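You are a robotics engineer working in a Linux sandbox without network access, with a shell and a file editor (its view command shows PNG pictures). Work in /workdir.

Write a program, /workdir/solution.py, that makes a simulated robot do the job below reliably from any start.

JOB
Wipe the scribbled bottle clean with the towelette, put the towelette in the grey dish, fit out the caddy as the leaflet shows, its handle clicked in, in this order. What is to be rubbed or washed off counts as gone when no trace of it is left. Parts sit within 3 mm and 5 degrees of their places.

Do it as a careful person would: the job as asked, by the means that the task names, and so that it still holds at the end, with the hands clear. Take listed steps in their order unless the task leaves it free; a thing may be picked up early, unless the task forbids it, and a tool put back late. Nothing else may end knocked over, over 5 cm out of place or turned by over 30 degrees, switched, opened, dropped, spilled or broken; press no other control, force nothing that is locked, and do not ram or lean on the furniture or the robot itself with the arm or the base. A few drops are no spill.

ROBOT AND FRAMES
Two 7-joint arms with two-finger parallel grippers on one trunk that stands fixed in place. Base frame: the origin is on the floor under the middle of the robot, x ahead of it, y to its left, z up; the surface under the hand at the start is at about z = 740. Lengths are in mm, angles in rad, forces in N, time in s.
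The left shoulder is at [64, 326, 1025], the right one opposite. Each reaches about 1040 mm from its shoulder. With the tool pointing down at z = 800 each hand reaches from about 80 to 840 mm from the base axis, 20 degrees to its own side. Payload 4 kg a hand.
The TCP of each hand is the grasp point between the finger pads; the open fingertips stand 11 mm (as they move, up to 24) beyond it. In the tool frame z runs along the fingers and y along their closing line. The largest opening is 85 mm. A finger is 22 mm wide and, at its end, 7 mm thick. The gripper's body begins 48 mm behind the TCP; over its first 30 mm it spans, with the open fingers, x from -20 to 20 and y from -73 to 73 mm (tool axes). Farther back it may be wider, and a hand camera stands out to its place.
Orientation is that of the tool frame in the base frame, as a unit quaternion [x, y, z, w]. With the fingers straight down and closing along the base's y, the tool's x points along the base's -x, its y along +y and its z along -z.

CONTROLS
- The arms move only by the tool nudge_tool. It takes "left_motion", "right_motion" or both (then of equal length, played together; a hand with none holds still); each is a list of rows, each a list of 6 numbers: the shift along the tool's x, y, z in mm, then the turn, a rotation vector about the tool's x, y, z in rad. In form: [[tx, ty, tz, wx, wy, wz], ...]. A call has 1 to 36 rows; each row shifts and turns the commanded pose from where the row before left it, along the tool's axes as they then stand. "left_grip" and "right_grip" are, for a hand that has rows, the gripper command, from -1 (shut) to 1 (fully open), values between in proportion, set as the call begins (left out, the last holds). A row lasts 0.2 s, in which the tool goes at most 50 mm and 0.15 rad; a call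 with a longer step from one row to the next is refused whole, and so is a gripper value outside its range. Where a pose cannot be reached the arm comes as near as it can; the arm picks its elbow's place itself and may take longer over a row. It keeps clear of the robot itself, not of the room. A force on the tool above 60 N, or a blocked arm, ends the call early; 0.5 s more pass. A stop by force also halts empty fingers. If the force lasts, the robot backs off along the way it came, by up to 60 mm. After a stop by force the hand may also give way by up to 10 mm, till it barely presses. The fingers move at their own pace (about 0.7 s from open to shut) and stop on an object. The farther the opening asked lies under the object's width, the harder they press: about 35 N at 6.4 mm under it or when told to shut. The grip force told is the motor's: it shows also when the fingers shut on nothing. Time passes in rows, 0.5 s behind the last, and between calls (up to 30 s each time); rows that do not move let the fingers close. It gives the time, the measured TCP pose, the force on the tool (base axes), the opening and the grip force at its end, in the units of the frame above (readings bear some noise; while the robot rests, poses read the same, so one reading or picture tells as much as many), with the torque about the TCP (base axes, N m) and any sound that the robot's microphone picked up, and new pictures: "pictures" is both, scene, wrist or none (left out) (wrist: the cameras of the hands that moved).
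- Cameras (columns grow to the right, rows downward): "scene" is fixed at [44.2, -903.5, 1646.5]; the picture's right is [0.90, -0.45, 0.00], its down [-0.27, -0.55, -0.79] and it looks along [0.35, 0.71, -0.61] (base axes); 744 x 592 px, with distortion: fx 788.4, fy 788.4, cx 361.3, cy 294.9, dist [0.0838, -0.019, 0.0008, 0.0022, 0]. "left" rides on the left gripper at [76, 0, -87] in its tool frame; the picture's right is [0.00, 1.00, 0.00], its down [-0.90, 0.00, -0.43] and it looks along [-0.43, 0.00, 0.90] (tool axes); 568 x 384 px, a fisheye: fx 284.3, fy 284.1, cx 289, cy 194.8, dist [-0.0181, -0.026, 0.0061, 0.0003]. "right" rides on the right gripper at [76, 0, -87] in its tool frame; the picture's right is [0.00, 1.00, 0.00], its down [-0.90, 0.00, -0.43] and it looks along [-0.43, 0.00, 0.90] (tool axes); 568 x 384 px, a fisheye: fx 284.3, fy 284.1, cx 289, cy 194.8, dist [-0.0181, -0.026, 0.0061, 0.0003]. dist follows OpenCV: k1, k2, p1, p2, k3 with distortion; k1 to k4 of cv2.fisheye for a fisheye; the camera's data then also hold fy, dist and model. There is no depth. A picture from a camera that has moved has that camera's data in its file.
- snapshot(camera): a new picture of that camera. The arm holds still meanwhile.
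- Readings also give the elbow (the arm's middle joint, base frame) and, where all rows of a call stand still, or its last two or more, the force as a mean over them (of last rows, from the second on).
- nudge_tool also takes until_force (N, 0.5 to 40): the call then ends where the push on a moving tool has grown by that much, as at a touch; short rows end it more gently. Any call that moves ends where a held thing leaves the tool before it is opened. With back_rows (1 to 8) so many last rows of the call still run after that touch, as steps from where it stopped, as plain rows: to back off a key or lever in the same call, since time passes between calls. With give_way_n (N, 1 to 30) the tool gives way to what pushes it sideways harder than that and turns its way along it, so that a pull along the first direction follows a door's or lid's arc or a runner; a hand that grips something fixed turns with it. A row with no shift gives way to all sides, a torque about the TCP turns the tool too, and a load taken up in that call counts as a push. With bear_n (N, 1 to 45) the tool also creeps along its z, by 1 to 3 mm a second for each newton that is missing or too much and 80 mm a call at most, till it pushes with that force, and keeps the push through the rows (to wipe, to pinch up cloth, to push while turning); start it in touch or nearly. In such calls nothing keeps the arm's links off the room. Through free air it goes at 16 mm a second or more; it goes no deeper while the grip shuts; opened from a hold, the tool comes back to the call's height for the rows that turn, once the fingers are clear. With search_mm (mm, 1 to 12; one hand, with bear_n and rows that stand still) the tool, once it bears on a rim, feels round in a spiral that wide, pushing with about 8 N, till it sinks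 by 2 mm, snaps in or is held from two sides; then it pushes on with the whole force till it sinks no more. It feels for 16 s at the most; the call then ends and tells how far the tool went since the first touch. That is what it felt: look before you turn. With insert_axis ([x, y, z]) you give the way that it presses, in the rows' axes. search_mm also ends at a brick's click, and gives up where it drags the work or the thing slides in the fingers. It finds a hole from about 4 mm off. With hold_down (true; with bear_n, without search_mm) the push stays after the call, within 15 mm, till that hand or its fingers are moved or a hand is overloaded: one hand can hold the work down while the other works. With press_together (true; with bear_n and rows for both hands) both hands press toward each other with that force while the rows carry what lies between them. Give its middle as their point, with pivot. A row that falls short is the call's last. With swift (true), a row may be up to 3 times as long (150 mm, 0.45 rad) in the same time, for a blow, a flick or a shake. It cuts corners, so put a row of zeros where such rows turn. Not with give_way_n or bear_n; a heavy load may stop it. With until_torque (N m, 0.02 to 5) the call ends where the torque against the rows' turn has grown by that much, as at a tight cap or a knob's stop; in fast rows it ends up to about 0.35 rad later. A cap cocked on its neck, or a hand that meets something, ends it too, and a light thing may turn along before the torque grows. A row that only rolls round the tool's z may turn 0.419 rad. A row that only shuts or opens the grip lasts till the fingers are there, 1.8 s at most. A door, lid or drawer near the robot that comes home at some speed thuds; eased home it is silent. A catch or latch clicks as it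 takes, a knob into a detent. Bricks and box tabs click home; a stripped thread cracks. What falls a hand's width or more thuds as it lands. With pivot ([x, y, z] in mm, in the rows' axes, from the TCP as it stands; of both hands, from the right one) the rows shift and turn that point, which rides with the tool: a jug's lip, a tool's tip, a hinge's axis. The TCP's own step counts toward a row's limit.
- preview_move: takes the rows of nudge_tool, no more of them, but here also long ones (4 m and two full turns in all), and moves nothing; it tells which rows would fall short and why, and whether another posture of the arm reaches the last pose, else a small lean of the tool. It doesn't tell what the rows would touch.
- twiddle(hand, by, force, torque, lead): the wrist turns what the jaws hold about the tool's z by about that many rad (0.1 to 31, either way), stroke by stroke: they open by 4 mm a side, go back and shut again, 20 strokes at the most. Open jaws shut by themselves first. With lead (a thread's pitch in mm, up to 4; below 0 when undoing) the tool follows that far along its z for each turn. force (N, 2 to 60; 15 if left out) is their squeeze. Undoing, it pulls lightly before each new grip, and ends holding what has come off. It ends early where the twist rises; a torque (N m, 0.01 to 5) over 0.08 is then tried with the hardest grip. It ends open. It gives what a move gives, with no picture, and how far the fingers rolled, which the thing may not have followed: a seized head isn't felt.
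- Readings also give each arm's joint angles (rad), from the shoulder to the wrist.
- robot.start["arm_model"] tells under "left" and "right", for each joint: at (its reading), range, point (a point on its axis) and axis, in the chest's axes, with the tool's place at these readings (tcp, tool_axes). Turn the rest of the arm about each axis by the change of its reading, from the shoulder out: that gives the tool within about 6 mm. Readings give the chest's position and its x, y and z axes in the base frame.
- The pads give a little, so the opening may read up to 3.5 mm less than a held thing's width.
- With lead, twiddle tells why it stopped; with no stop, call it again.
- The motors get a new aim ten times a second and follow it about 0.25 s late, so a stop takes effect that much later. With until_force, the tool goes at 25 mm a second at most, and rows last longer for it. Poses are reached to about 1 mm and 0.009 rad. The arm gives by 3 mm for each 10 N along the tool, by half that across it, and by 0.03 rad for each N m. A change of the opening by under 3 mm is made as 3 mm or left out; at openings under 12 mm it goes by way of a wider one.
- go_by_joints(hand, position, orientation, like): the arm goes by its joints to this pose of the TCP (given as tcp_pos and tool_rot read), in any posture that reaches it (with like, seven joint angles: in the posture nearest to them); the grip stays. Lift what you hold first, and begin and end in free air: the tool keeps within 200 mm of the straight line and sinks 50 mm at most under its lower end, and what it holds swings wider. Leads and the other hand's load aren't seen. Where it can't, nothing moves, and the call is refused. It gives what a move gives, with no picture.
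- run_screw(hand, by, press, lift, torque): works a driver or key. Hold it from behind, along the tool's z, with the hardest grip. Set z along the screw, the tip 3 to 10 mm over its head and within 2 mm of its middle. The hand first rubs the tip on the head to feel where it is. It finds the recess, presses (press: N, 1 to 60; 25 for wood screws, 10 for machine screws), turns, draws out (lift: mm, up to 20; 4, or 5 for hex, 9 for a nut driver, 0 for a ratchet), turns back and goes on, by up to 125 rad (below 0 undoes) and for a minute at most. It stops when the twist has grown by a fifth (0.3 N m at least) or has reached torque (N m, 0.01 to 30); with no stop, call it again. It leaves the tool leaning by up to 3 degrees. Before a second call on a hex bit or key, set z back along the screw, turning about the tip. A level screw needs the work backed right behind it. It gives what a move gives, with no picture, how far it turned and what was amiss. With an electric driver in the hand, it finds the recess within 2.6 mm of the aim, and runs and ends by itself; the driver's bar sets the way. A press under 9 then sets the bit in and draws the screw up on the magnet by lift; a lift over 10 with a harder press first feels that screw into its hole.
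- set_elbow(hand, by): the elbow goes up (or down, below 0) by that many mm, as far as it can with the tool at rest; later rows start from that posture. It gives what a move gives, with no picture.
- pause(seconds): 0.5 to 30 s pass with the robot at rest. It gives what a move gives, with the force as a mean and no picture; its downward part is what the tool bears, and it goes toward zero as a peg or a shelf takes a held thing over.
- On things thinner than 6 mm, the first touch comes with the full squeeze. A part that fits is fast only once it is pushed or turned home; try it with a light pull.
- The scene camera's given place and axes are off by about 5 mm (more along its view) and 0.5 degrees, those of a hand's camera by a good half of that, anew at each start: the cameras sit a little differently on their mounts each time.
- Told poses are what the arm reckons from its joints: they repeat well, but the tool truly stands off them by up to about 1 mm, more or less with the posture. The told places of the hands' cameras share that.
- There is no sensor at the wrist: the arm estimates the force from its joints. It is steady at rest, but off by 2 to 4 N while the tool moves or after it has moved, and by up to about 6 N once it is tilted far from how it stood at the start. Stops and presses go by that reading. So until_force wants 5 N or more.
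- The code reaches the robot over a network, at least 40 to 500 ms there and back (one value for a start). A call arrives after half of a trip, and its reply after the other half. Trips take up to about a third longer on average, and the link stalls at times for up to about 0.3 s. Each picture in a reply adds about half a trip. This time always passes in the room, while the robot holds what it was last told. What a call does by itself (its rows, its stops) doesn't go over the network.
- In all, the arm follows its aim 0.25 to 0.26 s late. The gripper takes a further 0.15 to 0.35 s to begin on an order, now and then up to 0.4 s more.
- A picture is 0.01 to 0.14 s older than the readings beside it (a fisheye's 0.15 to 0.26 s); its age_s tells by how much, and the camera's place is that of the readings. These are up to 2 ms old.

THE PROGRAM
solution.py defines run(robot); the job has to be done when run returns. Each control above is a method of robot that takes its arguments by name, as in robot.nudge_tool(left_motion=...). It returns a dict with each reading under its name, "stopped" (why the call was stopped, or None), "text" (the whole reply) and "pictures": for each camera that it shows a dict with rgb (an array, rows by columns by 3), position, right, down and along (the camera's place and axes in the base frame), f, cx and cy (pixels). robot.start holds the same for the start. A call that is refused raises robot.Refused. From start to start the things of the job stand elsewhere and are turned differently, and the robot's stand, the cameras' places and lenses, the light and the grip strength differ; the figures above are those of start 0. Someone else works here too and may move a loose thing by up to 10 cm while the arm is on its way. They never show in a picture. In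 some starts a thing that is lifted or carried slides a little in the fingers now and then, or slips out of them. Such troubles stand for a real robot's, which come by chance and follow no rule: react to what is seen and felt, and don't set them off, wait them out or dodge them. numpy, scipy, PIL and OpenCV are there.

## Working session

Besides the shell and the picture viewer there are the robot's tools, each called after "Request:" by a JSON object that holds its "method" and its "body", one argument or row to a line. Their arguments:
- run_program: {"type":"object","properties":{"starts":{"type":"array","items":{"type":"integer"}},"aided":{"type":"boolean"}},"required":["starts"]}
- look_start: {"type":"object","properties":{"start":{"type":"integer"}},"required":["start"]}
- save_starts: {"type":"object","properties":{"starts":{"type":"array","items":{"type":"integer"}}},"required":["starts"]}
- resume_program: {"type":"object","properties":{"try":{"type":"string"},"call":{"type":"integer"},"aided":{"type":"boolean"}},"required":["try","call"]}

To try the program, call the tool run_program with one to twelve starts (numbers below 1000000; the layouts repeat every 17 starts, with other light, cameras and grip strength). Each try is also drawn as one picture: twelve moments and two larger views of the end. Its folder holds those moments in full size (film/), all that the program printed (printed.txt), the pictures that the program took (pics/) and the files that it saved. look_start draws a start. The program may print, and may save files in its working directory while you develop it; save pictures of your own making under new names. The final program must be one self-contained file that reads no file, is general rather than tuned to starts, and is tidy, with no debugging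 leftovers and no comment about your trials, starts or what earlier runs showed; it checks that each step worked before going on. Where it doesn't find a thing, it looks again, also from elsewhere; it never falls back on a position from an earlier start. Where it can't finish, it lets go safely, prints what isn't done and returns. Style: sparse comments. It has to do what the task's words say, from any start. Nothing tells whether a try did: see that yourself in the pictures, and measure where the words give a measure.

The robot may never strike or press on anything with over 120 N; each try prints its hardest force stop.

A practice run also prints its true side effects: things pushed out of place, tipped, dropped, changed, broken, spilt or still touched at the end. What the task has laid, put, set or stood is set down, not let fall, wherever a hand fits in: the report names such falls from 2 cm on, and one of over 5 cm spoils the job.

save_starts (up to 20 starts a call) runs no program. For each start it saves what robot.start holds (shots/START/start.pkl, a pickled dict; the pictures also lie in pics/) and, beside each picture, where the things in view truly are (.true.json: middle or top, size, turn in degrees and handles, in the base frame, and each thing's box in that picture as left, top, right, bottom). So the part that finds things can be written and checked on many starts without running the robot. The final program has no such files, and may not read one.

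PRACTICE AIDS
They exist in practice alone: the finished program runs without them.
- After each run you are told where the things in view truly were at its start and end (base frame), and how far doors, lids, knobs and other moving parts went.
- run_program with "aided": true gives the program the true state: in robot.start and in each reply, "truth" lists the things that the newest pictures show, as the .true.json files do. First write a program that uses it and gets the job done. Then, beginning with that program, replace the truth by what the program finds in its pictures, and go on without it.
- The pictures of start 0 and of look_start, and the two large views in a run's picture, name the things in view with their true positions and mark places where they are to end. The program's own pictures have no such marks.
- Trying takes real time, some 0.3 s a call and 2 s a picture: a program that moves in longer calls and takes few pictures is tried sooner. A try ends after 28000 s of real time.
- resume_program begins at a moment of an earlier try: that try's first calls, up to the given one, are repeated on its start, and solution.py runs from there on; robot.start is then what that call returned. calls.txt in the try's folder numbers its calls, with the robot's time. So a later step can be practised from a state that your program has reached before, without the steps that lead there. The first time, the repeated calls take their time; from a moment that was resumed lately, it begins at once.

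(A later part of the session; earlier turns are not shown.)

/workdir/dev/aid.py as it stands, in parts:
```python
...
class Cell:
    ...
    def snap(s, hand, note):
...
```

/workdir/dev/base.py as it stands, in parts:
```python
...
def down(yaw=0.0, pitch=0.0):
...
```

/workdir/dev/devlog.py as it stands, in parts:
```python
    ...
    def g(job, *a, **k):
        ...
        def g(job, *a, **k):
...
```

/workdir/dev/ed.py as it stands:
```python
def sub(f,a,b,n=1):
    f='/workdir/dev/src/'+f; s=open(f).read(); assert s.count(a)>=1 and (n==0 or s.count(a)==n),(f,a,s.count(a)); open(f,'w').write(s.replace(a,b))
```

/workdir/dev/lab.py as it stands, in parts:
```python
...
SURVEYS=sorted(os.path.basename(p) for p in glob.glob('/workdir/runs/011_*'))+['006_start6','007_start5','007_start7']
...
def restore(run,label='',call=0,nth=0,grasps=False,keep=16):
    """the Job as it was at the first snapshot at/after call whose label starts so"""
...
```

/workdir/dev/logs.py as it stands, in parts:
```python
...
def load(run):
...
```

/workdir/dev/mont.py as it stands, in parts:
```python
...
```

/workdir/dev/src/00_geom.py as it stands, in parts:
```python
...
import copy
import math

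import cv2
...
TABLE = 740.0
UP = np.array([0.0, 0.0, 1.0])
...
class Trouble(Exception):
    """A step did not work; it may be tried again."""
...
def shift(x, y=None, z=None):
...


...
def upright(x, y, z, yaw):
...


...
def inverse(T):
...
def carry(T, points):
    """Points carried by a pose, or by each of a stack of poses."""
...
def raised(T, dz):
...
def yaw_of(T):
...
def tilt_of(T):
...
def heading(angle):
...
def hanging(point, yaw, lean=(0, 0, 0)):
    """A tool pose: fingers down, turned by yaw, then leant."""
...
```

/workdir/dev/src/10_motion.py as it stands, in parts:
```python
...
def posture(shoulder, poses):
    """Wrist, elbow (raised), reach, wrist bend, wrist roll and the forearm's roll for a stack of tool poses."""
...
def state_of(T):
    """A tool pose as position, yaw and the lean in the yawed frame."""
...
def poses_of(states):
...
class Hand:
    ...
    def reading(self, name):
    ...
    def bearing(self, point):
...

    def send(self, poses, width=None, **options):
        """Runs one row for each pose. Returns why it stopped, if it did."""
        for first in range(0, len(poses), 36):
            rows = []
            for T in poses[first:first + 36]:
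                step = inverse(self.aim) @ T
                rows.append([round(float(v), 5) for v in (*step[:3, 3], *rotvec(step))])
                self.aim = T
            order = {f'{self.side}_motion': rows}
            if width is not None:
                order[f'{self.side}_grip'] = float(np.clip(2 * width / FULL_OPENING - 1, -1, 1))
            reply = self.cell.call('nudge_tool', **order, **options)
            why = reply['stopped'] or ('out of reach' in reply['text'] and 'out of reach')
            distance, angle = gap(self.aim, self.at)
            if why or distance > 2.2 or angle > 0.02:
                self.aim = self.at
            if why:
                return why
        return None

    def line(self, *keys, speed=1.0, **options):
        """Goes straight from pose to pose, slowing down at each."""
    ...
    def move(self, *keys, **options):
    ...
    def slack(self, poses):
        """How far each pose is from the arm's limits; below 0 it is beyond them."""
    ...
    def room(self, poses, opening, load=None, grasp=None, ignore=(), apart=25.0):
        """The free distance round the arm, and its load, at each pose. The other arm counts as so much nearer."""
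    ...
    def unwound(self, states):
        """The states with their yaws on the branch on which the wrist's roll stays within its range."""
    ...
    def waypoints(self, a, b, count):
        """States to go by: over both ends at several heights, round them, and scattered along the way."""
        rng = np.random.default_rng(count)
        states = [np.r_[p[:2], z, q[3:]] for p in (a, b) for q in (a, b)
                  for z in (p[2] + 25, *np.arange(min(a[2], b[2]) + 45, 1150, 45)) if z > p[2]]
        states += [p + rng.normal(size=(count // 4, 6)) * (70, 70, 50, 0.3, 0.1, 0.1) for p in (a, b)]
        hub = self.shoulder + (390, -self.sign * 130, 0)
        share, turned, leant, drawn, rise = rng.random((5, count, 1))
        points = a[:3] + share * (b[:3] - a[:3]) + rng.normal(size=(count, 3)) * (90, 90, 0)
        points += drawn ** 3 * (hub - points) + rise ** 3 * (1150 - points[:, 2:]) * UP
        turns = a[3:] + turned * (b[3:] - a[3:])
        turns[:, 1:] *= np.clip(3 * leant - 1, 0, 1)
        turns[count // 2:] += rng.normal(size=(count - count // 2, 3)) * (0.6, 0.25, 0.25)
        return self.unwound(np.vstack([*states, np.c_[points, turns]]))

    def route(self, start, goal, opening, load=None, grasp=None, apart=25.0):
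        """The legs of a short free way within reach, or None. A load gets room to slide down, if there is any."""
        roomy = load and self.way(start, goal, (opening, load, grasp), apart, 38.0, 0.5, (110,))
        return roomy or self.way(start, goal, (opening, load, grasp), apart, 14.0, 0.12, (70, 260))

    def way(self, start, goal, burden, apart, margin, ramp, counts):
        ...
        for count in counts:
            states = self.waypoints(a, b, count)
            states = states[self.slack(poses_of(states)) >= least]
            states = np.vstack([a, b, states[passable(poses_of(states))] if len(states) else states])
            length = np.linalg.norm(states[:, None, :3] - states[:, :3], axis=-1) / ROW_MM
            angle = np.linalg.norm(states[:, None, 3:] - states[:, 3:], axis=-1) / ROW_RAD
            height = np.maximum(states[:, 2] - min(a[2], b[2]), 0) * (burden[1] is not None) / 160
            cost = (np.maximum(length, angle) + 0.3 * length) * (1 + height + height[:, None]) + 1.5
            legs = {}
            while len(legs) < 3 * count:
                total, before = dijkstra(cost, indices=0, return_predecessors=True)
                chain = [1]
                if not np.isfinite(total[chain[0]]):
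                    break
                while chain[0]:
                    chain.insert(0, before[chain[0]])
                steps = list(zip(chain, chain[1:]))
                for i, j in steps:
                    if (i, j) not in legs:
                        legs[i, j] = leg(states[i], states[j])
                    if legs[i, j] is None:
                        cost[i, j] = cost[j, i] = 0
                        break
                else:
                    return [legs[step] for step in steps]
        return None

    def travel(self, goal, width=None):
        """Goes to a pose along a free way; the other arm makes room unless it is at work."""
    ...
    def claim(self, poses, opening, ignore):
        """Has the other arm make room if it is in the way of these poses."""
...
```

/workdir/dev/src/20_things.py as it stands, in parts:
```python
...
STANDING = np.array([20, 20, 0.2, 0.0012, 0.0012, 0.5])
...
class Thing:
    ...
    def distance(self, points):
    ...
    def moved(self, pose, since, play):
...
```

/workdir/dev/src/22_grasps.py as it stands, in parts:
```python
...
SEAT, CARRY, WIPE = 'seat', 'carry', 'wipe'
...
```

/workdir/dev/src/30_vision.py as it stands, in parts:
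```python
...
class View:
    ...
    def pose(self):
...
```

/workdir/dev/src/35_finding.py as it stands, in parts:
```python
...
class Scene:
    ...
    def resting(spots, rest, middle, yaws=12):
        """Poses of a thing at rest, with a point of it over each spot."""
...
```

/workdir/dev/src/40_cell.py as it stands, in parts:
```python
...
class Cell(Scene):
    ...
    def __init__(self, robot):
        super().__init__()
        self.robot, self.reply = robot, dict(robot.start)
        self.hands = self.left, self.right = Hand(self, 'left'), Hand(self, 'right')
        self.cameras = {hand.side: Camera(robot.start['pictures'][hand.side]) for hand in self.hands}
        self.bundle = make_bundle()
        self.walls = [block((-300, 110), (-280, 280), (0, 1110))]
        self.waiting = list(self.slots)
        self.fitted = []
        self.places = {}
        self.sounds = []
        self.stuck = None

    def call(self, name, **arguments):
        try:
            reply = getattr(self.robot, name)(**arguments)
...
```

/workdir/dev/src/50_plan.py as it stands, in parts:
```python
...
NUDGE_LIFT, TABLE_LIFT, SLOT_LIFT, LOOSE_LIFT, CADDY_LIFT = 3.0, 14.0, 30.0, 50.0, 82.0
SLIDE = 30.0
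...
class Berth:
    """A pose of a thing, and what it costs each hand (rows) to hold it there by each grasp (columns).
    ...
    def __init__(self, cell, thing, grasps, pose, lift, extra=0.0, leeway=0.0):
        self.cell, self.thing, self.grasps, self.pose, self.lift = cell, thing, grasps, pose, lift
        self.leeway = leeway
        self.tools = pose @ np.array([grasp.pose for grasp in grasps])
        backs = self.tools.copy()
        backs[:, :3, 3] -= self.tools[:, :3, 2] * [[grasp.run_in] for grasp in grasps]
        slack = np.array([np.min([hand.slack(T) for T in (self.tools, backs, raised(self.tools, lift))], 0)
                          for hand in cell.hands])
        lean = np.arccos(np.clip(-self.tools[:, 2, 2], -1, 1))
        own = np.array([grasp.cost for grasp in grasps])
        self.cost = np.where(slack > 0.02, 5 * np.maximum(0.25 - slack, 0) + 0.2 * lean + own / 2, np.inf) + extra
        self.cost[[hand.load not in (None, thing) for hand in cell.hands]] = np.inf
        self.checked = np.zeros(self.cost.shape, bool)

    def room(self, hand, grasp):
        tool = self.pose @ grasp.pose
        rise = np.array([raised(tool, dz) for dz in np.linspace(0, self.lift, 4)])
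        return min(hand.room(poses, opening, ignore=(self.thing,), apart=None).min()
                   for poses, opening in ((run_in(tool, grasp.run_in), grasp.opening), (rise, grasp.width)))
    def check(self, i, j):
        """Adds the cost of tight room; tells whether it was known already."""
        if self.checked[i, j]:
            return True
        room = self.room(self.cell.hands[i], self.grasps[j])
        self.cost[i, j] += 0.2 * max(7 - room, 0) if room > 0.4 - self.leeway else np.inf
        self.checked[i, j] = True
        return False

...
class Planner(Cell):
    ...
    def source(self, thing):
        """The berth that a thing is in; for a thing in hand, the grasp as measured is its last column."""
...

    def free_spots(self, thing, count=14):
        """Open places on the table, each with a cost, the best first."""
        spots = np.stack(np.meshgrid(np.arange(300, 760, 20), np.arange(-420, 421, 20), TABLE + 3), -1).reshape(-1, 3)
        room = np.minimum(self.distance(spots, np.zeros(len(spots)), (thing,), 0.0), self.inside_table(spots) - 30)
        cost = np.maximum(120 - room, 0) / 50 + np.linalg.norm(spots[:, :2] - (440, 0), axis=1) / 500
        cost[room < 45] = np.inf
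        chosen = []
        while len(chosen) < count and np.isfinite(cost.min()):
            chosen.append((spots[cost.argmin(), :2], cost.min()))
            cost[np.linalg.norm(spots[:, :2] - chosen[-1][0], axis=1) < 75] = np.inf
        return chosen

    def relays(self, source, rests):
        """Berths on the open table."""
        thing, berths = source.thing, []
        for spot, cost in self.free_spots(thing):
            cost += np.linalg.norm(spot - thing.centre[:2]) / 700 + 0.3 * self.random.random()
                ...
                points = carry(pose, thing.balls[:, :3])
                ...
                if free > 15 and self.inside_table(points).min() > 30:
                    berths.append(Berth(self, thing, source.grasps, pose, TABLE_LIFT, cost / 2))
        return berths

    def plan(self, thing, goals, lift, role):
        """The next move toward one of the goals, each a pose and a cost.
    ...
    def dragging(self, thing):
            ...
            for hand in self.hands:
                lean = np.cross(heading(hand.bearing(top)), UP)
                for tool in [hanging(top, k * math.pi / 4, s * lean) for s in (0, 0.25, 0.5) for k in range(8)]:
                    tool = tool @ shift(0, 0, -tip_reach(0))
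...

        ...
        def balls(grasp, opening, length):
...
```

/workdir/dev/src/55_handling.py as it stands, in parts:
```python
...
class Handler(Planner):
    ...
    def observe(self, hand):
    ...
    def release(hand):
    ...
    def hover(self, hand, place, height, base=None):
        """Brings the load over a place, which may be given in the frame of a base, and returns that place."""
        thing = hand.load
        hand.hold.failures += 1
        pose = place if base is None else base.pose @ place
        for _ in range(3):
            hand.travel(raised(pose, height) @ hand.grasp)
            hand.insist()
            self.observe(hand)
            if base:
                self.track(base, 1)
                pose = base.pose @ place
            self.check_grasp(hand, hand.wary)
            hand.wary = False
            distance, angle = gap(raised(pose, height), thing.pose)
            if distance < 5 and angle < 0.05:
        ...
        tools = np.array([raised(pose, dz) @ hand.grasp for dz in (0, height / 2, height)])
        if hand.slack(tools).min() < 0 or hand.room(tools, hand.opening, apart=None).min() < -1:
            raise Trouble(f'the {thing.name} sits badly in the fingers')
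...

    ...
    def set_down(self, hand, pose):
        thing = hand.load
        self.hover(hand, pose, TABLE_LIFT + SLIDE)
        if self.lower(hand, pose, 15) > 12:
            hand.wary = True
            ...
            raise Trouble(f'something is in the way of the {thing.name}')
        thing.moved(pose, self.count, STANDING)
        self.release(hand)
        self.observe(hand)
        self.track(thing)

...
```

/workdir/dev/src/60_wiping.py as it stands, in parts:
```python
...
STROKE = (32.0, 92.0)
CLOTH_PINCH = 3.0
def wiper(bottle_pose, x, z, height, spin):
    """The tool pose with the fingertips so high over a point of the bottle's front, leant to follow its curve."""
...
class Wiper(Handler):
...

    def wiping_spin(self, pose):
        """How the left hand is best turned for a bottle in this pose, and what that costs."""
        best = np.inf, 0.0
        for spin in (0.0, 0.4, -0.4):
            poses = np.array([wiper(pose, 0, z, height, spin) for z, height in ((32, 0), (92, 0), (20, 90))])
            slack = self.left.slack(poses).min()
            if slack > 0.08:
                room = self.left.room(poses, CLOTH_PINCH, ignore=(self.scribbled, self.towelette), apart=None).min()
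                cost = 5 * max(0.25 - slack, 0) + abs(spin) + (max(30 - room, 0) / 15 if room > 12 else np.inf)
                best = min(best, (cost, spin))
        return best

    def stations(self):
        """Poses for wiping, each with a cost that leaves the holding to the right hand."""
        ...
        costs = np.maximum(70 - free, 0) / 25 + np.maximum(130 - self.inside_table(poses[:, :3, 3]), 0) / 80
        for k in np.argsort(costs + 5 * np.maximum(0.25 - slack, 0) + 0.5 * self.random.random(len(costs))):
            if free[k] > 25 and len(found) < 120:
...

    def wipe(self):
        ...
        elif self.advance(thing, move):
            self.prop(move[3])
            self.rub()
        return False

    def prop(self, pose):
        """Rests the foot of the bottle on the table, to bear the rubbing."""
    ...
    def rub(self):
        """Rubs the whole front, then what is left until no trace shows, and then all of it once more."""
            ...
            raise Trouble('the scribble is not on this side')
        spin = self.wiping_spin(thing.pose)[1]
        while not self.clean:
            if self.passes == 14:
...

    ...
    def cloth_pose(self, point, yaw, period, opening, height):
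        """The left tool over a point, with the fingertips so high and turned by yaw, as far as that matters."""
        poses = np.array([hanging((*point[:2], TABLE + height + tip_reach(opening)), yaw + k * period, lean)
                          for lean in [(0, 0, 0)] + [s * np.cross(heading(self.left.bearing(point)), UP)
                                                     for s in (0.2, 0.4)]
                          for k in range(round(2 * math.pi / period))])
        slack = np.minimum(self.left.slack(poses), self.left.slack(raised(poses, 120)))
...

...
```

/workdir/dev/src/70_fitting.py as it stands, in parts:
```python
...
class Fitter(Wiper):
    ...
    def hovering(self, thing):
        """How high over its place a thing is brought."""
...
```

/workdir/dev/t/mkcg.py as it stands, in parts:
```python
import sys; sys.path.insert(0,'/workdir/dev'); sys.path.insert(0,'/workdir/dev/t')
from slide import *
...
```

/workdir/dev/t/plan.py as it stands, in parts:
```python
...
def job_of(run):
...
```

```bash
cd /workdir/dev; python3 - <<'E'
from ed import sub
sub('60_wiping.py','''                          for lean in [(0, 0, 0)] + [s * np.cross(heading(self.left.bearing(point)), UP)
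                                                     for s in (0.2, 0.4)]
                          for k in range(round(2 * math.pi / period))])''','''                          for lean in self.left.leans(point) for k in range(round(2 * math.pi / period))])''')
sub('10_motion.py','''    def send(self, poses''','''    def leans(self, point):
        """Rotation vectors that tip a hanging tool over a point toward the shoulder or away, the least first."""
        return [s * np.cross(heading(self.bearing(point)), UP) for s in (0, -0.12, 0.2, -0.25, 0.4, -0.4, 0.55)]

    def send(self, poses''')
sub('50_plan.py','''                lean = np.cross(heading(hand.bearing(top)), UP)
                for tool in [hanging(top, k * math.pi / 4, s * lean) for s in (0, 0.25, 0.5) for k in range(8)]:''','''                for tool in [hanging(top, k * math.pi / 4, lean) for lean in hand.leans(top) for k in range(8)]:''')
E
cat > t/nw.py <<'E'
import sys; sys.path.insert(0,'/workdir/dev')
from lab import *
for run in ('018_start102','018_start108'):
    J=restore(run,'recover',keep=1,nth=1)
    for per in (math.pi,math.pi/4):
        T=J.cloth_pose(J.dish.centre,yaw_of(J.dish.pose),per,CLOTH_PINCH,11)
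        print(run,None if T is None else (state_of(T),J.left.slack(T[None])))
for run,c in (('018_start109',48),('018_start105',70)):
    J=restore(run,'noway',c,keep=1); side,goal=J.snap['goal']; h=getattr(J,side)
    print(run,'start',h.unwound([state_of(h.aim)]),'goal',h.unwound([state_of(goal)]),'right',state_of(J.right.aim),J.right.reading('elbow'))
    print(' slack',h.slack(np.array([h.aim,goal])),'room',h.room(np.array([h.aim,goal]),h.opening,h.load,h.grasp,apart=0.0), posture(h.shoulder,np.array([h.aim,goal]))[2:])
    for ap in (0.0,None):
        t=time.time(); w=h.route(h.aim,goal,h.opening,h.load,h.grasp,ap); print(' ',ap,w and len(w),time.time()-t)
    print(' bottle',J.scribbled.centre, yaw_of(J.scribbled.pose), J.wiping_spin(J.scribbled.pose))
E
python3 t/nw.py; grep -n "" ../runs/018_start109/out.txt | sed -n 22,50p | cut -c1-200
```

```text
018_start102 (array([364.01, 388.97, 776.04,  -1.57,  -0.25,  -0.05]), array([0.39]))
018_start102 (array([364.01, 388.97, 776.04,  -1.57,  -0.25,  -0.05]), array([0.39]))
018_start108 (array([363.42, 339.39, 776.04,   1.57,   0.25,   0.01]), array([0.37]))
018_start108 (array([363.42, 339.39, 776.04,  -0.78,  -0.18,   0.17]), array([0.37]))
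018_start109 start [[ 429.9   460.1  1069.7     4.35   -0.1    -0.51]] goal [[ 573.74 -173.41  877.28    4.37   -0.     -0.51]] right [ 530.3  -297.    799.7    -1.92   -0.      0.77] [313.9, -520.0, 1301.0]
 slack [0.11 0.47] room [80.   37.81] (array([607.25, 682.1 ]), array([1.86, 1.23]), array([0.7 , 1.64]), array([0.25, 0.53]))
  0.0 None 8.05060863494873
  None None 5.959333896636963
 bottle [ 538.91 -271.17  784.99] 2.8002855347329714 (np.float64(0.16675924056584107), 0.0)
018_start105 start [[ 429.9   460.   1069.8     4.82   -0.01   -0.44]] goal [[ 541.83 -223.21  876.69    4.96    0.     -0.52]] right [ 574.9  -351.4   803.7    -1.32    0.      0.71] [384.8, -496.3, 1234.0]
 slack [0.39 0.33] room [80.   16.95] (array([551.11, 612.75]), array([1.58, 0.68]), array([1.01, 2.28]), array([0.37, 0.44]))
  0.0 None 7.6133012771606445
  None None 5.9185521602630615
 bottle [ 568.1  -324.57  785.46] -2.8885328582120753 (0.0, 0.0)
22:= -> [380 -56 806] y-170 t0 ERR [0.3 -0.4 -0.1] 0.7 t0
23:[22] plan conditioner bottle -> (goal right <wipe c0.5 w54> [558 -217 754] None)
24:[22] take_towelette 
25:[30] plan conditioner bottle -> (goal right <wipe c0.5 w54> [558 -217 754] None)
26:[30] take right conditioner bottle <wipe c0.5 w54>
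27: [33] track conditioner bottle -> [381 -57 806] y-171 t0 ERR [0.6 -1 -0.1] -0.2 t0
28: [35] close_on right <wipe c0.5 w54> -> 52.1 38.3 [1.5 -1 1.1]
29:[39] check_grasp right -> [538 -271 807] y161 t60 ERR [0.2 -1.4 -1.1] 0.6 t60 slid [0 0 0] [0 0 0]
30:[40] lower right -> -2.93
31:[41] rub 
32: [42] marked -> (1448, 788)
33:Trying again: the left hand was stopped: out of reach
34:[44] recover 
35:[44] plan conditioner bottle -> (goal right <wipe c0.5 w54> [558 -217 754] None)
36:[47] check_grasp right -> [539 -272 807] y160 t60 ERR [-0.4 -2 -0.2] 0.4 t61 slid [0.2 -0.3 -1.2] [0.3 0.8 -0.2]
37:[48] lower right -> -2.17
38:[49] rub 
39: [50] marked -> (1445, 726)
40:   NOWAY 50 no free way for the left hand [ 430.  459. 1071.] [ 574. -173.  877.]
41:Trying again: no free way for the left hand
42:[50] recover 
43:[51] plan conditioner bottle -> (goal right <wipe c0.5 w54> [558 -217 754] None)
44:[53] check_grasp right -> [538 -271 807] y160 t60 ERR [-1.1 -1.1 0.2] 0.5 t60 slid [0 -0.4 -1.1] [0.4 1.8 -0.2]
45:[54] lower right -> -1.16
46:[55] rub 
47: [56] marked -> (1434, 837)
48:   NOWAY 56 no free way for the left hand [ 430.  459. 1071.] [ 573. -173.  877.]
49:Trying again: no free way for the left hand
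50:[56] recover 
```

```bash
cd /workdir/dev; cat > t/nw.py <<'E'
import sys; sys.path.insert(0,'/workdir/dev')
from lab import *
for run,c in (('018_start109',48),('018_start105',70)):
    J=restore(run,'noway',c,keep=1); side,goal=J.snap['goal']; h=getattr(J,side)
    a,b=h.unwound([state_of(h.aim),state_of(goal)]); P=poses_of(np.linspace(a,b,12))
    print(np.c_[P[:,:3,3],h.slack(P),h.room(P,h.opening,h.load,h.grasp,apart=None),h.room(P,h.opening,h.load,h.grasp,apart=0.),np.array(posture(h.shoulder,P)[2:]).T])
    print(h.load and h.load.name,h.opening, J.walls)
    S=h.waypoints(a,b,260); P=poses_of(S); print(len(S),(h.slack(P)>0).sum(),(h.room(P,h.opening,h.load,h.grasp,apart=0.)>14).sum())
E
python3 t/nw.py
```

```text
[[ 429.9   460.1  1069.7     0.11   80.     80.    607.25    1.86    0.7     0.25]
 [ 442.98  402.51 1052.21    0.22   80.     80.    584.33    1.75    0.79    0.3 ]
 [ 456.05  344.92 1034.71    0.32   80.     80.    566.85    1.65    0.87    0.35]
 [ 469.13  287.32 1017.22    0.42   80.     80.    555.35    1.55    0.96    0.39]
 [ 482.21  229.73  999.73    0.51   80.     80.    550.2     1.46    1.04    0.44]
 [ 495.28  172.14  982.24    0.59   80.     80.    551.58    1.38    1.12    0.47]
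 [ 508.36  114.55  964.74    0.66   68.36   68.36  559.45    1.31    1.19    0.51]
 [ 521.43   56.95  947.25    0.72   47.55   47.55  573.54    1.25    1.27    0.53]
 [ 534.51   -0.64  929.76    0.76    9.35    9.35  593.43    1.21    1.35    0.55]
 [ 547.59  -58.23  912.27    0.78  -15.42  -15.42  618.55    1.19    1.44    0.55]
 [ 560.66 -115.82  894.77    0.78  -21.63  -21.63  648.31    1.19    1.54    0.54]
 [ 573.74 -173.41  877.28    0.47   37.81   37.81  682.1     1.23    1.64    0.53]]
bundle 1.7 [(array([-95.,   0., 555.]), array([205., 280., 555.]), 0.0), (array([ 750.  , 1089.05,  435.  ]), array([750.  , 410.95, 435.  ]), 0.0), (array([  750., -1015.,   435.]), array([750., 485., 435.]), 0.0), (array([1468.77,    0.  , 1000.  ]), array([ 531.23, 1500.  , 1000.  ]), 0.0)]
410 316 348
[[ 429.9   460.   1069.8     0.39   80.     80.    551.11    1.58    1.01    0.37]
 [ 440.08  397.89 1052.24    0.51   80.     80.    519.31    1.46    1.1     0.41]
 [ 450.25  335.78 1034.69    0.64   80.     80.    493.66    1.33    1.2     0.46]
 [ 460.43  273.67 1017.13    0.77   80.     80.    475.18    1.2     1.31    0.5 ]
 [ 470.6   211.56  999.58    0.71   80.     80.    464.74    1.08    1.42    0.54]
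 [ 480.78  149.45  982.02    0.59   78.62   78.62  462.91    0.96    1.52    0.57]
 [ 490.95   87.34  964.47    0.48   61.06   61.06  469.8     0.86    1.63    0.59]
 [ 501.13   25.23  946.91    0.4    43.63   43.63  485.06    0.77    1.74    0.6 ]
 [ 511.3   -36.88  929.36    0.33   10.13   10.13  507.97    0.71    1.86    0.6 ]
 [ 521.48  -98.99  911.8     0.3   -20.86  -20.86  537.55    0.67    1.99    0.56]
 [ 531.65 -161.1   894.25    0.3     3.45    3.45  572.8     0.66    2.13    0.51]
 [ 541.83 -223.21  876.69    0.33   16.95   16.95  612.75    0.68    2.28    0.44]]
bundle 1.6 [(array([-95.,   0., 555.]), array([205., 280., 555.]), 0.0), (array([ 750.  , 1072.24,  435.  ]), array([750.  , 427.76, 435.  ]), 0.0), (array([  750., -1015.,   435.]), array([750., 485., 435.]), 0.0), (array([1484.92,    0.  , 1000.  ]), array([ 515.08, 1500.  , 1000.  ]), 0.0)]
410 348 342
```

```bash
cd /workdir/dev; cat > t/nw.py <<'E'
import sys; sys.path.insert(0,'/workdir/dev')
from lab import *
for run,c in (('018_start109',48),('018_start105',70)):
    J=restore(run,'noway',c,keep=1); side,goal=J.snap['goal']; h=getattr(J,side)
    a,b=h.unwound([state_of(h.aim),state_of(goal)]); m=b.copy(); m[2]+=150; m[1]+=60
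    for p,q in ((a,m),(m,b)):
        P=poses_of(np.linspace(p,q,8))
        print(np.c_[P[:,:3,3],h.slack(P),h.room(P,h.opening,h.load,h.grasp,apart=None),h.room(P,h.opening,h.load,h.grasp,apart=0.)])
    print([(t.name,np.round(t.centre)) for t in J.things if t.pose is not None])
    break
E
python3 t/nw.py
```

```text
[[ 429.9   460.1  1069.7     0.11   80.     80.  ]
 [ 450.45  378.17 1063.64    0.21   80.     80.  ]
 [ 471.    296.24 1057.58    0.3    80.     80.  ]
 [ 491.55  214.31 1051.52    0.38   80.     80.  ]
 [ 512.09  132.38 1045.46    0.45   80.     80.  ]
 [ 532.64   50.45 1039.4     0.5    80.     80.  ]
 [ 553.19  -31.48 1033.34    0.5    80.     80.  ]
 [ 573.74 -113.41 1027.28    0.33   66.18   66.18]]
[[ 573.74 -113.41 1027.28    0.33   66.18   66.18]
 [ 573.74 -121.99 1005.85    0.37   45.75   45.75]
 [ 573.74 -130.56  984.42    0.41   27.99   27.99]
 [ 573.74 -139.13  962.99    0.43   18.53   18.53]
 [ 573.74 -147.7   941.57    0.45   20.19   20.19]
 [ 573.74 -156.27  920.14    0.47   21.31   21.31]
 [ 573.74 -164.84  898.71    0.47   29.51   29.51]
 [ 573.74 -173.41  877.28    0.47   37.81   37.81]]
[('leaflet', array([813., 153., 872.])), ('caddy', array([514., 102., 775.])), ('dish', array([363., 440., 751.])), ('stand', array([603., 459., 752.])), ('handle', array([663., 456., 816.])), ('long divider', array([623., 459., 783.])), ('first short divider', array([583., 462., 783.])), ('second short divider', array([542., 465., 783.])), ('conditioner bottle', array([ 539., -271.,  785.])), ('hair oil', array([531., -81., 804.])), ('bath foam', array([ 343., -139.,  803.])), ('hand cream', array([462., -80., 800.])), ('deodorant', array([ 308., -227.,  796.])), ('talc', array([652., -64., 797.]))]
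```

```bash
cd /workdir/dev; grep -n "FACE_X\b.*=" src/*.py; python3 - <<'E'
from ed import sub
sub('10_motion.py','''        states += [p + rng.normal(size=(count // 4, 6))''','''        states += [np.r_[carry(T, (0, 0, -back)) + dz * UP, p[3:]] for p, T in zip((a, b), poses_of(np.array([a, b])))
                   for back, dz in ((50, 0), (100, 0), (170, 0), (60, 60), (100, 100))]
        states += [p + rng.normal(size=(count // 4, 6))''')
sub('10_motion.py','''        roomy = load and self.way(start, goal, (opening, load, grasp), apart, 38.0, 0.5, (110,))
        return roomy or self.way(start, goal, (opening, load, grasp), apart, 14.0, 0.12, (70, 260))''','''        searches = ((38.0, 0.5, (110,)), (14.0, 0.12, (70, 260)), (7.0, 0.06, (90,)))[load is None:]
        ways = (self.way(start, goal, (opening, load, grasp), apart, *search) for search in searches)
        return next(filter(None, ways), None)''')
sub('60_wiping.py','''    def wiping_spin(self, pose):
        """How the left hand is best turned for a bottle in this pose, and what that costs."""
        best = np.inf, 0.0
        for spin in (0.0, 0.4, -0.4):
            poses = np.array([wiper(pose, 0, z, height, spin) for z, height in ((32, 0), (92, 0), (20, 90))])
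            slack = self.left.slack(poses).min()
            if slack > 0.08:
                room = self.left.room(poses, CLOTH_PINCH, ignore=(self.scribbled, self.towelette), apart=None).min()
                cost = 5 * max(0.25 - slack, 0) + abs(spin) + (max(30 - room, 0) / 15 if room > 12 else np.inf)
                best = min(best, (cost, spin))
        return best
''','''    def wiping_spin(self, pose, spare=1.0):
        """How the left hand is best turned for a bottle in this pose, and what that costs."""
        best = np.inf, 0.0
        places = [(x, z, height) for x in (-17, 17) for z, height in ((STROKE[0], 0), (STROKE[1], 0), (60, 60))]
        for spin in (0.0, 0.4, -0.4):
            poses = np.array([wiper(pose, *place, spin) for place in (*places, (0, 20, 90), (0, 20, 160))])
            slack = self.left.slack(poses).min()
            if slack > 0.1 * spare:
                room = self.left.room(poses, CLOTH_PINCH, ignore=(self.scribbled, self.towelette), apart=None).min()
                if room > 3 + 9 * spare:
                    best = min(best, (5 * max(0.25 - slack, 0) + abs(spin) + max(30 - room, 0) / 15, spin))
        return best
''')
sub('60_wiping.py','''        spin = self.wiping_spin(thing.pose)[1]
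''','''        cost, spin = self.wiping_spin(thing.pose, 0.0)
        if not np.isfinite(cost):
            raise Trouble('the towelette does not get to the bottle here')
''')
sub('60_wiping.py','''        for k in np.argsort(costs + 5''','''        costs += self.spoilt(poses[:, :3, 3])
        for k in np.argsort(costs + 5''')
sub('60_wiping.py','''            self.prop(move[3])
            self.rub()
''','''            self.failed_spots.append(move[3][:2, 3])
            self.prop(move[3])
            self.rub()
            self.failed_spots.pop()
''')
sub('40_cell.py','''        self.stuck = None

    def call''','''        self.stuck = None
        self.failed_spots = []

    def call''')
sub('50_plan.py','''    def free_spots(self''','''    def spoilt(self, points):
        """The extra cost of places on the table near to those where something went wrong."""
        away = np.linalg.norm(points[:, None, :2] - np.reshape(self.failed_spots, (-1, 2)), axis=-1)
        return np.maximum(1.5 - away / 70, 0).sum(1)

    def free_spots(self''')
sub('50_plan.py','''        cost[room < 45] = np.inf
''','''        cost += np.where(room < 45, np.inf, self.spoilt(spots))
''')
sub('55_handling.py','''        self.hover(hand, pose, TABLE_LIFT + SLIDE)
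''','''        self.failed_spots.append(pose[:2, 3])
        self.hover(hand, pose, TABLE_LIFT + SLIDE)
''')
sub('55_handling.py','''        thing.moved(pose, self.count, STANDING)
        self.release(hand)
        self.observe(hand)
''','''        self.failed_spots.pop()
        thing.moved(pose, self.count, STANDING)
        self.release(hand)
        self.observe(hand)
''')
sub('55_handling.py','''        if hand.slack(tools).min() < 0 or''','''        if hand.slack(tools).min() < -0.03 or''')
E
cat > t/nw.py <<'E'
import sys; sys.path.insert(0,'/workdir/dev')
from lab import *
for run,c in (('018_start109',48),('018_start105',70),('018_start100',257)):
    J=restore(run,'noway',c,keep=1,grasps=True); side,goal=J.snap['goal']; h=getattr(J,side)
    for ap in (0.0,None):
        t=time.time(); w=h.route(h.aim,goal,h.opening,h.load,h.grasp,ap); print(run,ap,w and len(w),time.time()-t)
    if c<100:
        print(' spin now',J.wiping_spin(J.scribbled.pose),J.wiping_spin(J.scribbled.pose,0))
        t=time.time(); m=J.plan(J.scribbled,J.stations(),20.,WIPE); print(m[0],m[3][:3,3],yaw_of(m[3]),J.wiping_spin(m[3]),time.time()-t)
    else:
        print(h.unwound([state_of(h.aim),state_of(goal)]),h.slack(np.array([h.aim,goal])),np.array(posture(h.shoulder,np.array([h.aim,goal]))[2:]).T, h.reading('joint angles'))
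E
python3 t/nw.py
```

```text
src/35_finding.py:5:FACE_X, FACE_Z = np.arange(-16, 16.1, 0.5), np.arange(3, 93, 0.5)
018_start109 0.0 3 7.8632566928863525
018_start109 None 3 5.8268420696258545
 spin now (inf, 0.0) (inf, 0.0)
goal [ 551.82 -267.66  753.86] -2.7331853071795877 (np.float64(1.0884183913764978), 0.4) 1.7092704772949219
018_start105 0.0 3 7.34488844871521
018_start105 None 3 5.534370422363281
 spin now (inf, 0.0) (inf, 0.0)
goal [ 526.82 -292.66  753.86] -2.7331853071795877 (np.float64(1.766665777786164), 0.4) 1.3692467212677002
018_start100 0.0 None 2.961404323577881
018_start100 None None 2.697650671005249
[[ 519.32 -286.63  849.21    1.57    0.      1.45]
 [ 488.67  269.3   848.05    8.63   -0.04    1.42]] [ 0.05 -0.03] [[570.3    1.18  -2.69   2.05]
 [286.65   1.51   2.67   1.8 ]] [0.155, 1.477, -0.887, 1.367, -1.513, 0.541, 2.869]
```

```bash
cd /workdir/dev; python3 - <<'E'
from ed import sub
sub('10_motion.py','''            legs = {}
''','''            legs, rooms = {}, self.room(poses_of(states), *burden, apart=apart)
''')
sub('10_motion.py','''                for i, j in steps:
''','''                for i, j in sorted(steps, key=lambda step: rooms[list(step)].min()):
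''')
E
sed -i 's/if c<100:/if 0:/' t/nw.py; python3 t/nw.py | grep start; ls ../runs | tr '\n' ' '
```

```text
018_start109 0.0 3 6.542027711868286
018_start109 None 3 5.106711387634277
018_start105 0.0 5 1.922560691833496
018_start105 None 3 5.108619213104248
018_start100 0.0 None 2.5273475646972656
018_start100 None None 2.230469226837158
002_start0 003_start0 004_start0 005_start0 006_start6 007_start5 007_start7 008_start0 008_start16 008_start5 009_start0 009_start5 010_start5 011_start17 011_start18 011_start19 011_start20 011_start21 011_start25 011_start26 011_start27 011_start28 011_start29 011_start30 011_start31 012_start0 012_start1 012_start2 012_start3 013_start0 013_start1 013_start2 013_start3 013_start4 013_start5 013_start6 013_start7 014_start0 014_start1 014_start2 014_start3 014_start4 014_start5 014_start6 014_start7 015_start0 015_start1 015_start2 015_start3 016_start1 016_start10 016_start11 016_start12 016_start13 016_start14 016_start15 016_start16 016_start3 016_start7 016_start8 016_start9 017_start9 018_start100 018_start101 018_start102 018_start103 018_start104 018_start105 018_start106 018_start107 018_start108 018_start109 018_start110 018_start111 
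```

```bash
cd /workdir/dev; python3 - <<'E'
from ed import sub
sub('50_plan.py','''        self.checked = np.zeros(self.cost.shape, bool)
''','''        self.checked = np.zeros(self.cost.shape, bool)
        for i, hand in enumerate(cell.hands):
            if hand.load is thing:
                yaws = hand.unwound([state_of(hand.aim), state_of(self.tools[-1])])[:, 3]
                self.cost[i, -1] += 0.12 * abs(yaws[1] - yaws[0])
''')
sub('50_plan.py','''        room = self.room(self.cell.hands[i], self.grasps[j])
        self.cost[i, j] += 0.2 * max(7 - room, 0) if room > 0.4 - self.leeway else np.inf
''','''        hand, grasp = self.cell.hands[i], self.grasps[j]
        room = self.room(hand, grasp)
        free = room > 0.4 - self.leeway
        if free and hand.load is self.thing and grasp.pose is hand.grasp:
            free = hand.route(hand.aim, raised(self.tools[j], self.lift), hand.opening, hand.load, hand.grasp, None)
        self.cost[i, j] += 0.2 * max(7 - room, 0) if free else np.inf
''')
sub('50_plan.py','''berths.append(Berth(self, thing, source.grasps, pose, TABLE_LIFT, cost / 2))''','''berths.append(Berth(self, thing, source.grasps, pose, TABLE_LIFT + SLIDE, cost / 2))''')
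sub('55_handling.py','''        thing = hand.load
        drop = (carry(hand.aim @ inverse(hand.grasp), thing.balls[:, :3])[:, 2] - thing.balls[:, 3]).min() - TABLE
        middle = carry(hand.aim @ inverse(hand.grasp), thing.middle)
        for spot, _ in self.free_spots(thing):
            goal = shift(*spot - middle[:2], 60 - drop) @ hand.aim
            if hand.slack(np.array([goal, raised(goal, -70)])).min() > 0:
                try:
                    hand.travel(goal)
                except NoWay:
                    continue
                break
        hand.line(raised(hand.aim, TABLE + 12 - hand.aim[2, 3]), speed=0.4, until_force=6)
''','''        thing, pose = hand.load, hand.aim @ inverse(hand.grasp)
        drop = (carry(pose, thing.balls[:, :3])[:, 2] - thing.balls[:, 3]).min() - TABLE
        middle, spots = carry(pose, thing.middle), self.free_spots(thing)

        def descent(tool):
            """How far the arm is free to go down."""
            depths = np.arange(0, tool[2, 3] - TABLE, 5.0)
            poses = np.array([raised(tool, -depth) for depth in depths])
            free = (hand.room(poses, hand.opening, apart=None) > 0) & (hand.slack(poses) > -0.03)
            return depths[np.logical_and.accumulate(free)].max(initial=0)

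        for yaw, (spot, _) in itertools.product((0, 0.5, -0.5, 1, -1, 1.6, -1.6), spots):
            goal = upright(*spot, 60 - drop, yaw) @ shift(*-middle[:2], 0) @ hand.aim
            if descent(goal) >= 55:
                with contextlib.suppress(NoWay):
                    hand.travel(goal)
                    break
        low = raised(hand.aim, -descent(hand.aim) - 5)
        hand.claim(low[None], hand.hold.opening, (thing,))
        hand.line(low, speed=0.4, until_force=6)
''')
sub('00_geom.py','import math\n','import itertools\nimport math\n')
E
head -20 src/00_geom.py; cat > t/nw.py <<'E'
import sys; sys.path.insert(0,'/workdir/dev')
from lab import *
J=restore('018_start100','noway',257,keep=1,grasps=True); h=J.left; th=h.load
h.grasp=h.grasp
t=time.time(); m=J.plan(th,[(J.caddy.pose@p,0.) for p in J.places[th]],J.hovering(th),SEAT); print(m[0],m[1].side,m[3][:3,3],h.unwound([state_of(m[3]@h.grasp)]),h.slack((m[3]@h.grasp)[None]),time.time()-t)
J=restore('018_start100','plan hand',230,keep=1,grasps=True); th=J.tube
t=time.time(); m=J.plan(th,[(J.caddy.pose@p,0.) for p in J.places[th]],J.hovering(th),SEAT); h=m[1]; print(m[0],h.side,m[3][:3,3],h.unwound([state_of(th.pose@m[2].pose),state_of(m[3]@m[2].pose)]),h.slack(np.array([th.pose@m[2].pose,m[3]@m[2].pose])),time.time()-t)
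E
python3 t/nw.py
```

```text
"""Wipes the scribbled bottle, puts the towelette away and fits out the toiletry caddy."""
import contextlib
import copy
import itertools
import math

import cv2
import numpy as np
from scipy import ndimage
from scipy.sparse.csgraph import dijkstra
from scipy.spatial import ConvexHull, KDTree
from scipy.spatial.transform import Rotation

TABLE = 740.0
UP = np.array([0.0, 0.0, 1.0])
DOWN = np.diag([-1.0, 1.0, -1.0, 1.0])


class Trouble(Exception):
    """A step did not work; it may be tried again."""
rest left [ 540.  -140.   756.5] [[ 475.95 -138.56  771.09   -0.03   -0.02   -0.15]] [0.48] 0.9117178916931152
rest left [ 520. -300.  740.] [[ 455.05  250.18  767.72    4.22    0.     -0.27]
 [ 520.   -288.77  803.12    1.57    0.      1.3 ]] [0.33 0.09] 0.8466253280639648
```

```bash
cd /workdir/dev; ls t; sed -n 1,200p src/20_things.py | grep -n "tube\|def \|class " | head -60; cat t/lying.py 2>/dev/null | head -50
```

```text
cg.py
cgev.py
cgev2.py
faces.py
final.py
find.py
g.py
hv.py
hv2.py
icev.py
incaddy.py
joints.py
label.py
mkcg.py
nudge.py
nw.py
oil.py
plan.py
s.py
shape.py
shape2.py
slide.py
tint.py
tint2.py
tr.py
tube.py
v.py
19:def loft(*sections, x=0.0, power=2.0):
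29:def solid(*sections, roundness=(1, 1), **shape):
36:def tray(hx, hy, corner, height, wall, floor, colour, draft=0.0):
42:def tray_boxes(hx, hy, height, wall, floor):
48:def pipe(path):
56:def column(hx, hy, z0, z1, radius=None):
60:class Thing:
63:    def __init__(self, name, boxes, parts, samples=170):
85:    def filling(middle, half, _):
91:    def mesh(self, parts, samples):
120:    def distance(self, points):
124:    def centre(self):
128:    def pivot(self):
134:    def freedom(self):
138:    def moved(self, pose, since, play):
143:def bottle(name, boxes, parts, round_=False):
151:def make_bottles():
164:    tube = bottle('hand cream', [column(16.5, 16.5, 0, 20), column(21, 16, 20, 65), column(23.5, 10, 65, 95),
168:    tube.soft = True
175:    return conditioner, oil, foam, tube, deodorant, talc
178:def make_divider(name, half):
187:def make_handle():
```

```bash
cd /workdir/dev; sed -n 143,176p src/20_things.py; cat t/plan.py | head -60; grep -n "def resting" -A14 src/*.py
```

```text
def bottle(name, boxes, parts, round_=False):
    thing = Thing(name, boxes, parts)
    thing.round, thing.crown = round_, 2 * thing.half[2] - 0.1
    hy = thing.half[1]
    thing.rests += [shift(0, 0, hy) @ turn(s * math.pi / 2, 0, 0) for s in (1, -1)]
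    return thing


def make_bottles():
    conditioner = bottle('conditioner bottle', [column(27, 16, 0, 106, 11), column(14, 14, 106, 132)], [
        solid((0, 26, 15, PURPLE), (2, 27, 16, PURPLE), (95, 27, 16, PURPLE), (101, 25.8, 15.7, PURPLE),
              (105.5, 22.2, 15, PURPLE), (108, 16, 14, PURPLE), power=3.4),
        solid((108, 13.7, 13.7, DARK), (130, 13.7, 13.7, DARK), (132, 12.6, 12.6, DARK))])
    rings, colours = solid((0, 17.6, 17.6, GREEN), (2, 19, 19, GREEN), (39, 19, 19, GREEN), (73, 19, 19, GREEN),
                           (98, 19, 19, GREEN), (103, 17, 17, GREEN), (106, 11.5, 11.5, CREAM),
                           (128, 11.5, 11.5, CREAM))
    colours[3, 14:21] = CREAM
    oil = bottle('hair oil', [column(19, 19, 0, 104), column(11.5, 11.5, 104, 128)], [(rings, colours)], True)
    foam = bottle('bath foam', [column(28, 16, 0, 100, 11), column(25, 15, 100, 126, 11)], [
        solid((0, 27, 15, YELLOW), (2, 28, 16, YELLOW), (90, 28, 16, YELLOW), (100.5, 24.8, 13.8, BROWN),
              (124, 22.7, 13.7, BROWN), (126, 21.7, 13, BROWN), power=3)])
    tube = bottle('hand cream', [column(16.5, 16.5, 0, 20), column(21, 16, 20, 65), column(23.5, 10, 65, 95),
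                                 column(25, 5, 95, 120)], [
        solid((0, 16.3, 16.3, PALE), (17, 16.3, 16.3, PINK), (45, 18, 14.5, PINK), (80, 21.5, 8.8, PINK),
              (120, 24.3, 1.2, PINK))])
    tube.soft = True
    deodorant = bottle('deodorant', [column(25, 15, 0, 112, 13)], [
        solid((0, 23.5, 13.5, BLUE), (3, 25, 15, BLUE), (90, 25, 15, BLUE), (104, 23.5, 14.4, BLUE),
              (112, 21.5, 13, BLUE), power=2.4)])
    talc = bottle('talc', [column(22, 22, 0, 114)], [
        solid((0, 20.5, 20.5, PALE), (3, 22, 22, PALE), (90, 22, 22, PALE), (96, 20, 20, SKY),
              (112, 20, 20, SKY), (114, 18.6, 18.6, SKY))], True)
    return conditioner, oil, foam, tube, deodorant, talc

import sys, json; sys.path.insert(0,'/workdir/dev')
from lab import *
G={}
def job_of(run):
    log=load(run); truth={}
    for n,kw,r,note in log:
        truth.update(true_poses(r))
        for p in r['pictures'].values(): 
            if p['file']: rgb(p)
    robot=types.SimpleNamespace(start=log[0][2]); J=Job(robot); J.reply.update(log[-1][2])
    vs=J.views=views_of(run); J.find_table(J.views); J.views=[]
    if 'leaflet' not in truth: truth['leaflet']=J.find_leaflet(vs)
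    for t in J.things:
        t.pose=truth.get(t.name)
        if t.pose is None: print('missing',t.name)
    for t in J.order:
        if t.name not in G: G[t.name]=grasps_of(t)
        t.grasps=G[t.name]
    J.fence(); J.lay_out(); return J
def show(J,m):
    kind,hand,g,pose,tk=m
    return f"{kind} {hand.side[0]} {g.role[0]}{g.cost:.1f}"+('' if kind=='goal' else f" at {pose[:3,3].round()}")
if __name__=='__main__':
  for run in sys.argv[1:] or SURVEYS:
    J=job_of(run); out=[]; t0=time.time()
    t=J.scribbled
    for k in range(3):
        st=J.stations(); m=J.plan(t,st,20.,WIPE); out.append('W '+show(J,m)+(f' {m[3][:2,3].round()} n{len(st)} c{J.wiping_spin(m[3])[0]:.1f}' if m[0]=='goal' else ''))
        if m[0]=='goal': break
        t.pose=m[3]
    for t in J.order:
        for k in range(4):
            try: m=J.plan(t,[(J.caddy.pose@p,0.) for p in J.places[t]],HANDLE_LIFT if t is J.handle else CADDY_LIFT,SEAT)
            except NoWay: out.append(t.name[:4]+' NOWAY'); break
            out.append(t.name[:6]+' '+show(J,m)); t.pose=m[3]
            if m[0]!='rest': break
    print(run,round(time.time()-t0),' | '.join(out))
src/35_finding.py:207:    def resting(spots, rest, middle, yaws=12):
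src/35_finding.py-208-        """Poses of a thing at rest, with a point of it over each spot."""
src/35_finding.py-209-        rest = shift(*-carry(rest, middle)[:2], 0) @ rest
src/35_finding.py-210-        return np.array([upright(x, y, TABLE, 2 * math.pi * k / yaws) @ rest
src/35_finding.py-211-                         for x, y in spots for k in range(yaws)]).reshape(-1, 4, 4)
src/35_finding.py-212-
src/35_finding.py-213-    def climb(self, sights, poses, steps, rounds=11):
src/35_finding.py-214-        """Improves the best of the poses by ever smaller random steps, and returns the winner."""
src/35_finding.py-215-        middle = sights[0].thing.middle
src/35_finding.py-216-        scores = self.score(sights, poses)
src/35_finding.py-217-        for k in range(rounds):
src/35_finding.py-218-            best = np.argsort(-scores)[:max(round(20 * 0.72 ** k), 2)]
src/35_finding.py-219-            poses, brood = poses[best], 14 + 2 * k
src/35_finding.py-220-            draws = self.random.normal(size=(len(poses), brood, 6)) * steps * 0.76 ** k
src/35_finding.py-221-            draws *= self.random.random(draws.shape) < 0.7
```

```bash
cd /workdir/dev; cat > t/lying.py <<'E'
import sys; sys.path.insert(0,'/workdir/dev'); sys.path.insert(0,'/workdir/dev/t')
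from plan import *
rng=np.random.default_rng(1)
for run in SURVEYS[:int(sys.argv[2])]:
    J=job_of(run); th=getattr(J,sys.argv[1]) if hasattr(J,sys.argv[1]) else J.bottles[int(sys.argv[1])]
    for t in J.order[:J.order.index(th)]:
        t.pose=J.caddy.pose@J.places[t][0]; J.fitted.append(t)
        if t in J.waiting: J.waiting.remove(t)
    J.towelette.pose=J.dish.pose.copy(); out=[]
    for k in range(5):
        while True:
            p=J.resting([rng.uniform((380,-250),(680,300))],th.rests[1],th.middle,24)[rng.integers(24)]
            if J.distance(carry(p,th.balls[:,:3]),th.balls[:,3],(th,),0.).min()>3: break
        th.pose=p; th.play=STANDING
        try: m=J.plan(th,[(J.caddy.pose@q,0.) for q in J.places[th]],J.hovering(th),SEAT)
        except NoWay: out.append('NOWAY'); continue
        h=m[1]; T=np.array([th.pose@m[2].pose,m[3]@m[2].pose]); s=h.slack(T)
        out.append(f"{'UP' if tilt_of(m[3])<.1 else 'lay'} c{m[2].cost:.1f} s{s.min():.2f} lean{math.acos(-T[1,2,2]):.1f} d{np.linalg.norm(m[3][:2,3]-p[:2,3]):.0f}")
    print(run[-7:],' | '.join(out))
print(sorted({(round(g.cost,1),round(g.width),round(g.pose[2,3])) for g in th.grasps if g.role==CARRY}))
E
python3 t/lying.py tube 6
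```

```text
start17 UP c2.0 s0.08 lean1.3 d89 | UP c2.0 s0.08 lean1.3 d205 | UP c2.0 s0.08 lean1.3 d2 | UP c2.0 s0.08 lean1.3 d140 | UP c2.0 s0.08 lean1.3 d48
start18 lay c2.6 s0.26 lean0.3 d276 | lay c2.6 s0.69 lean0.3 d216 | UP c2.0 s0.04 lean1.3 d131 | UP c2.0 s0.04 lean1.3 d448 | UP c2.0 s0.17 lean1.3 d284
start19 UP c2.0 s0.15 lean1.3 d291 | UP c2.0 s0.05 lean1.3 d70 | UP c2.0 s0.05 lean1.3 d352 | UP c2.0 s0.09 lean1.3 d336 | UP c2.0 s0.05 lean1.3 d153
start20 UP c2.0 s0.05 lean1.3 d62 | UP c2.0 s0.05 lean1.3 d82 | lay c2.6 s0.39 lean0.3 d170 | lay c2.3 s0.36 lean0.0 d168 | UP c2.0 s0.05 lean1.3 d175
start21 UP c2.0 s0.08 lean1.3 d152 | UP c2.0 s0.20 lean1.3 d100 | UP c2.0 s0.32 lean1.3 d209 | UP c2.0 s0.08 lean1.3 d233 | UP c2.0 s0.08 lean1.3 d29
start25 UP c2.0 s0.08 lean1.3 d147 | UP c2.0 s0.08 lean1.3 d234 | UP c2.0 s0.11 lean1.3 d104 | UP c2.0 s0.11 lean1.3 d96 | NOWAY
[(0.8, 21, 93), (1.0, 21, 91), (1.3, 20, 87), (1.3, 27, 63), (1.6, 20, 84), (1.6, 27, 60), (1.9, 28, 56), (2.0, 41, 63), (2.2, 29, 53), (2.3, 41, 60), (2.6, 41, 56), (2.9, 41, 52), (3.2, 10, 117), (3.6, 10, 110), (3.6, 32, 24), (3.9, 32, 20), (4.3, 35, 24), (4.6, 35, 19)]
```

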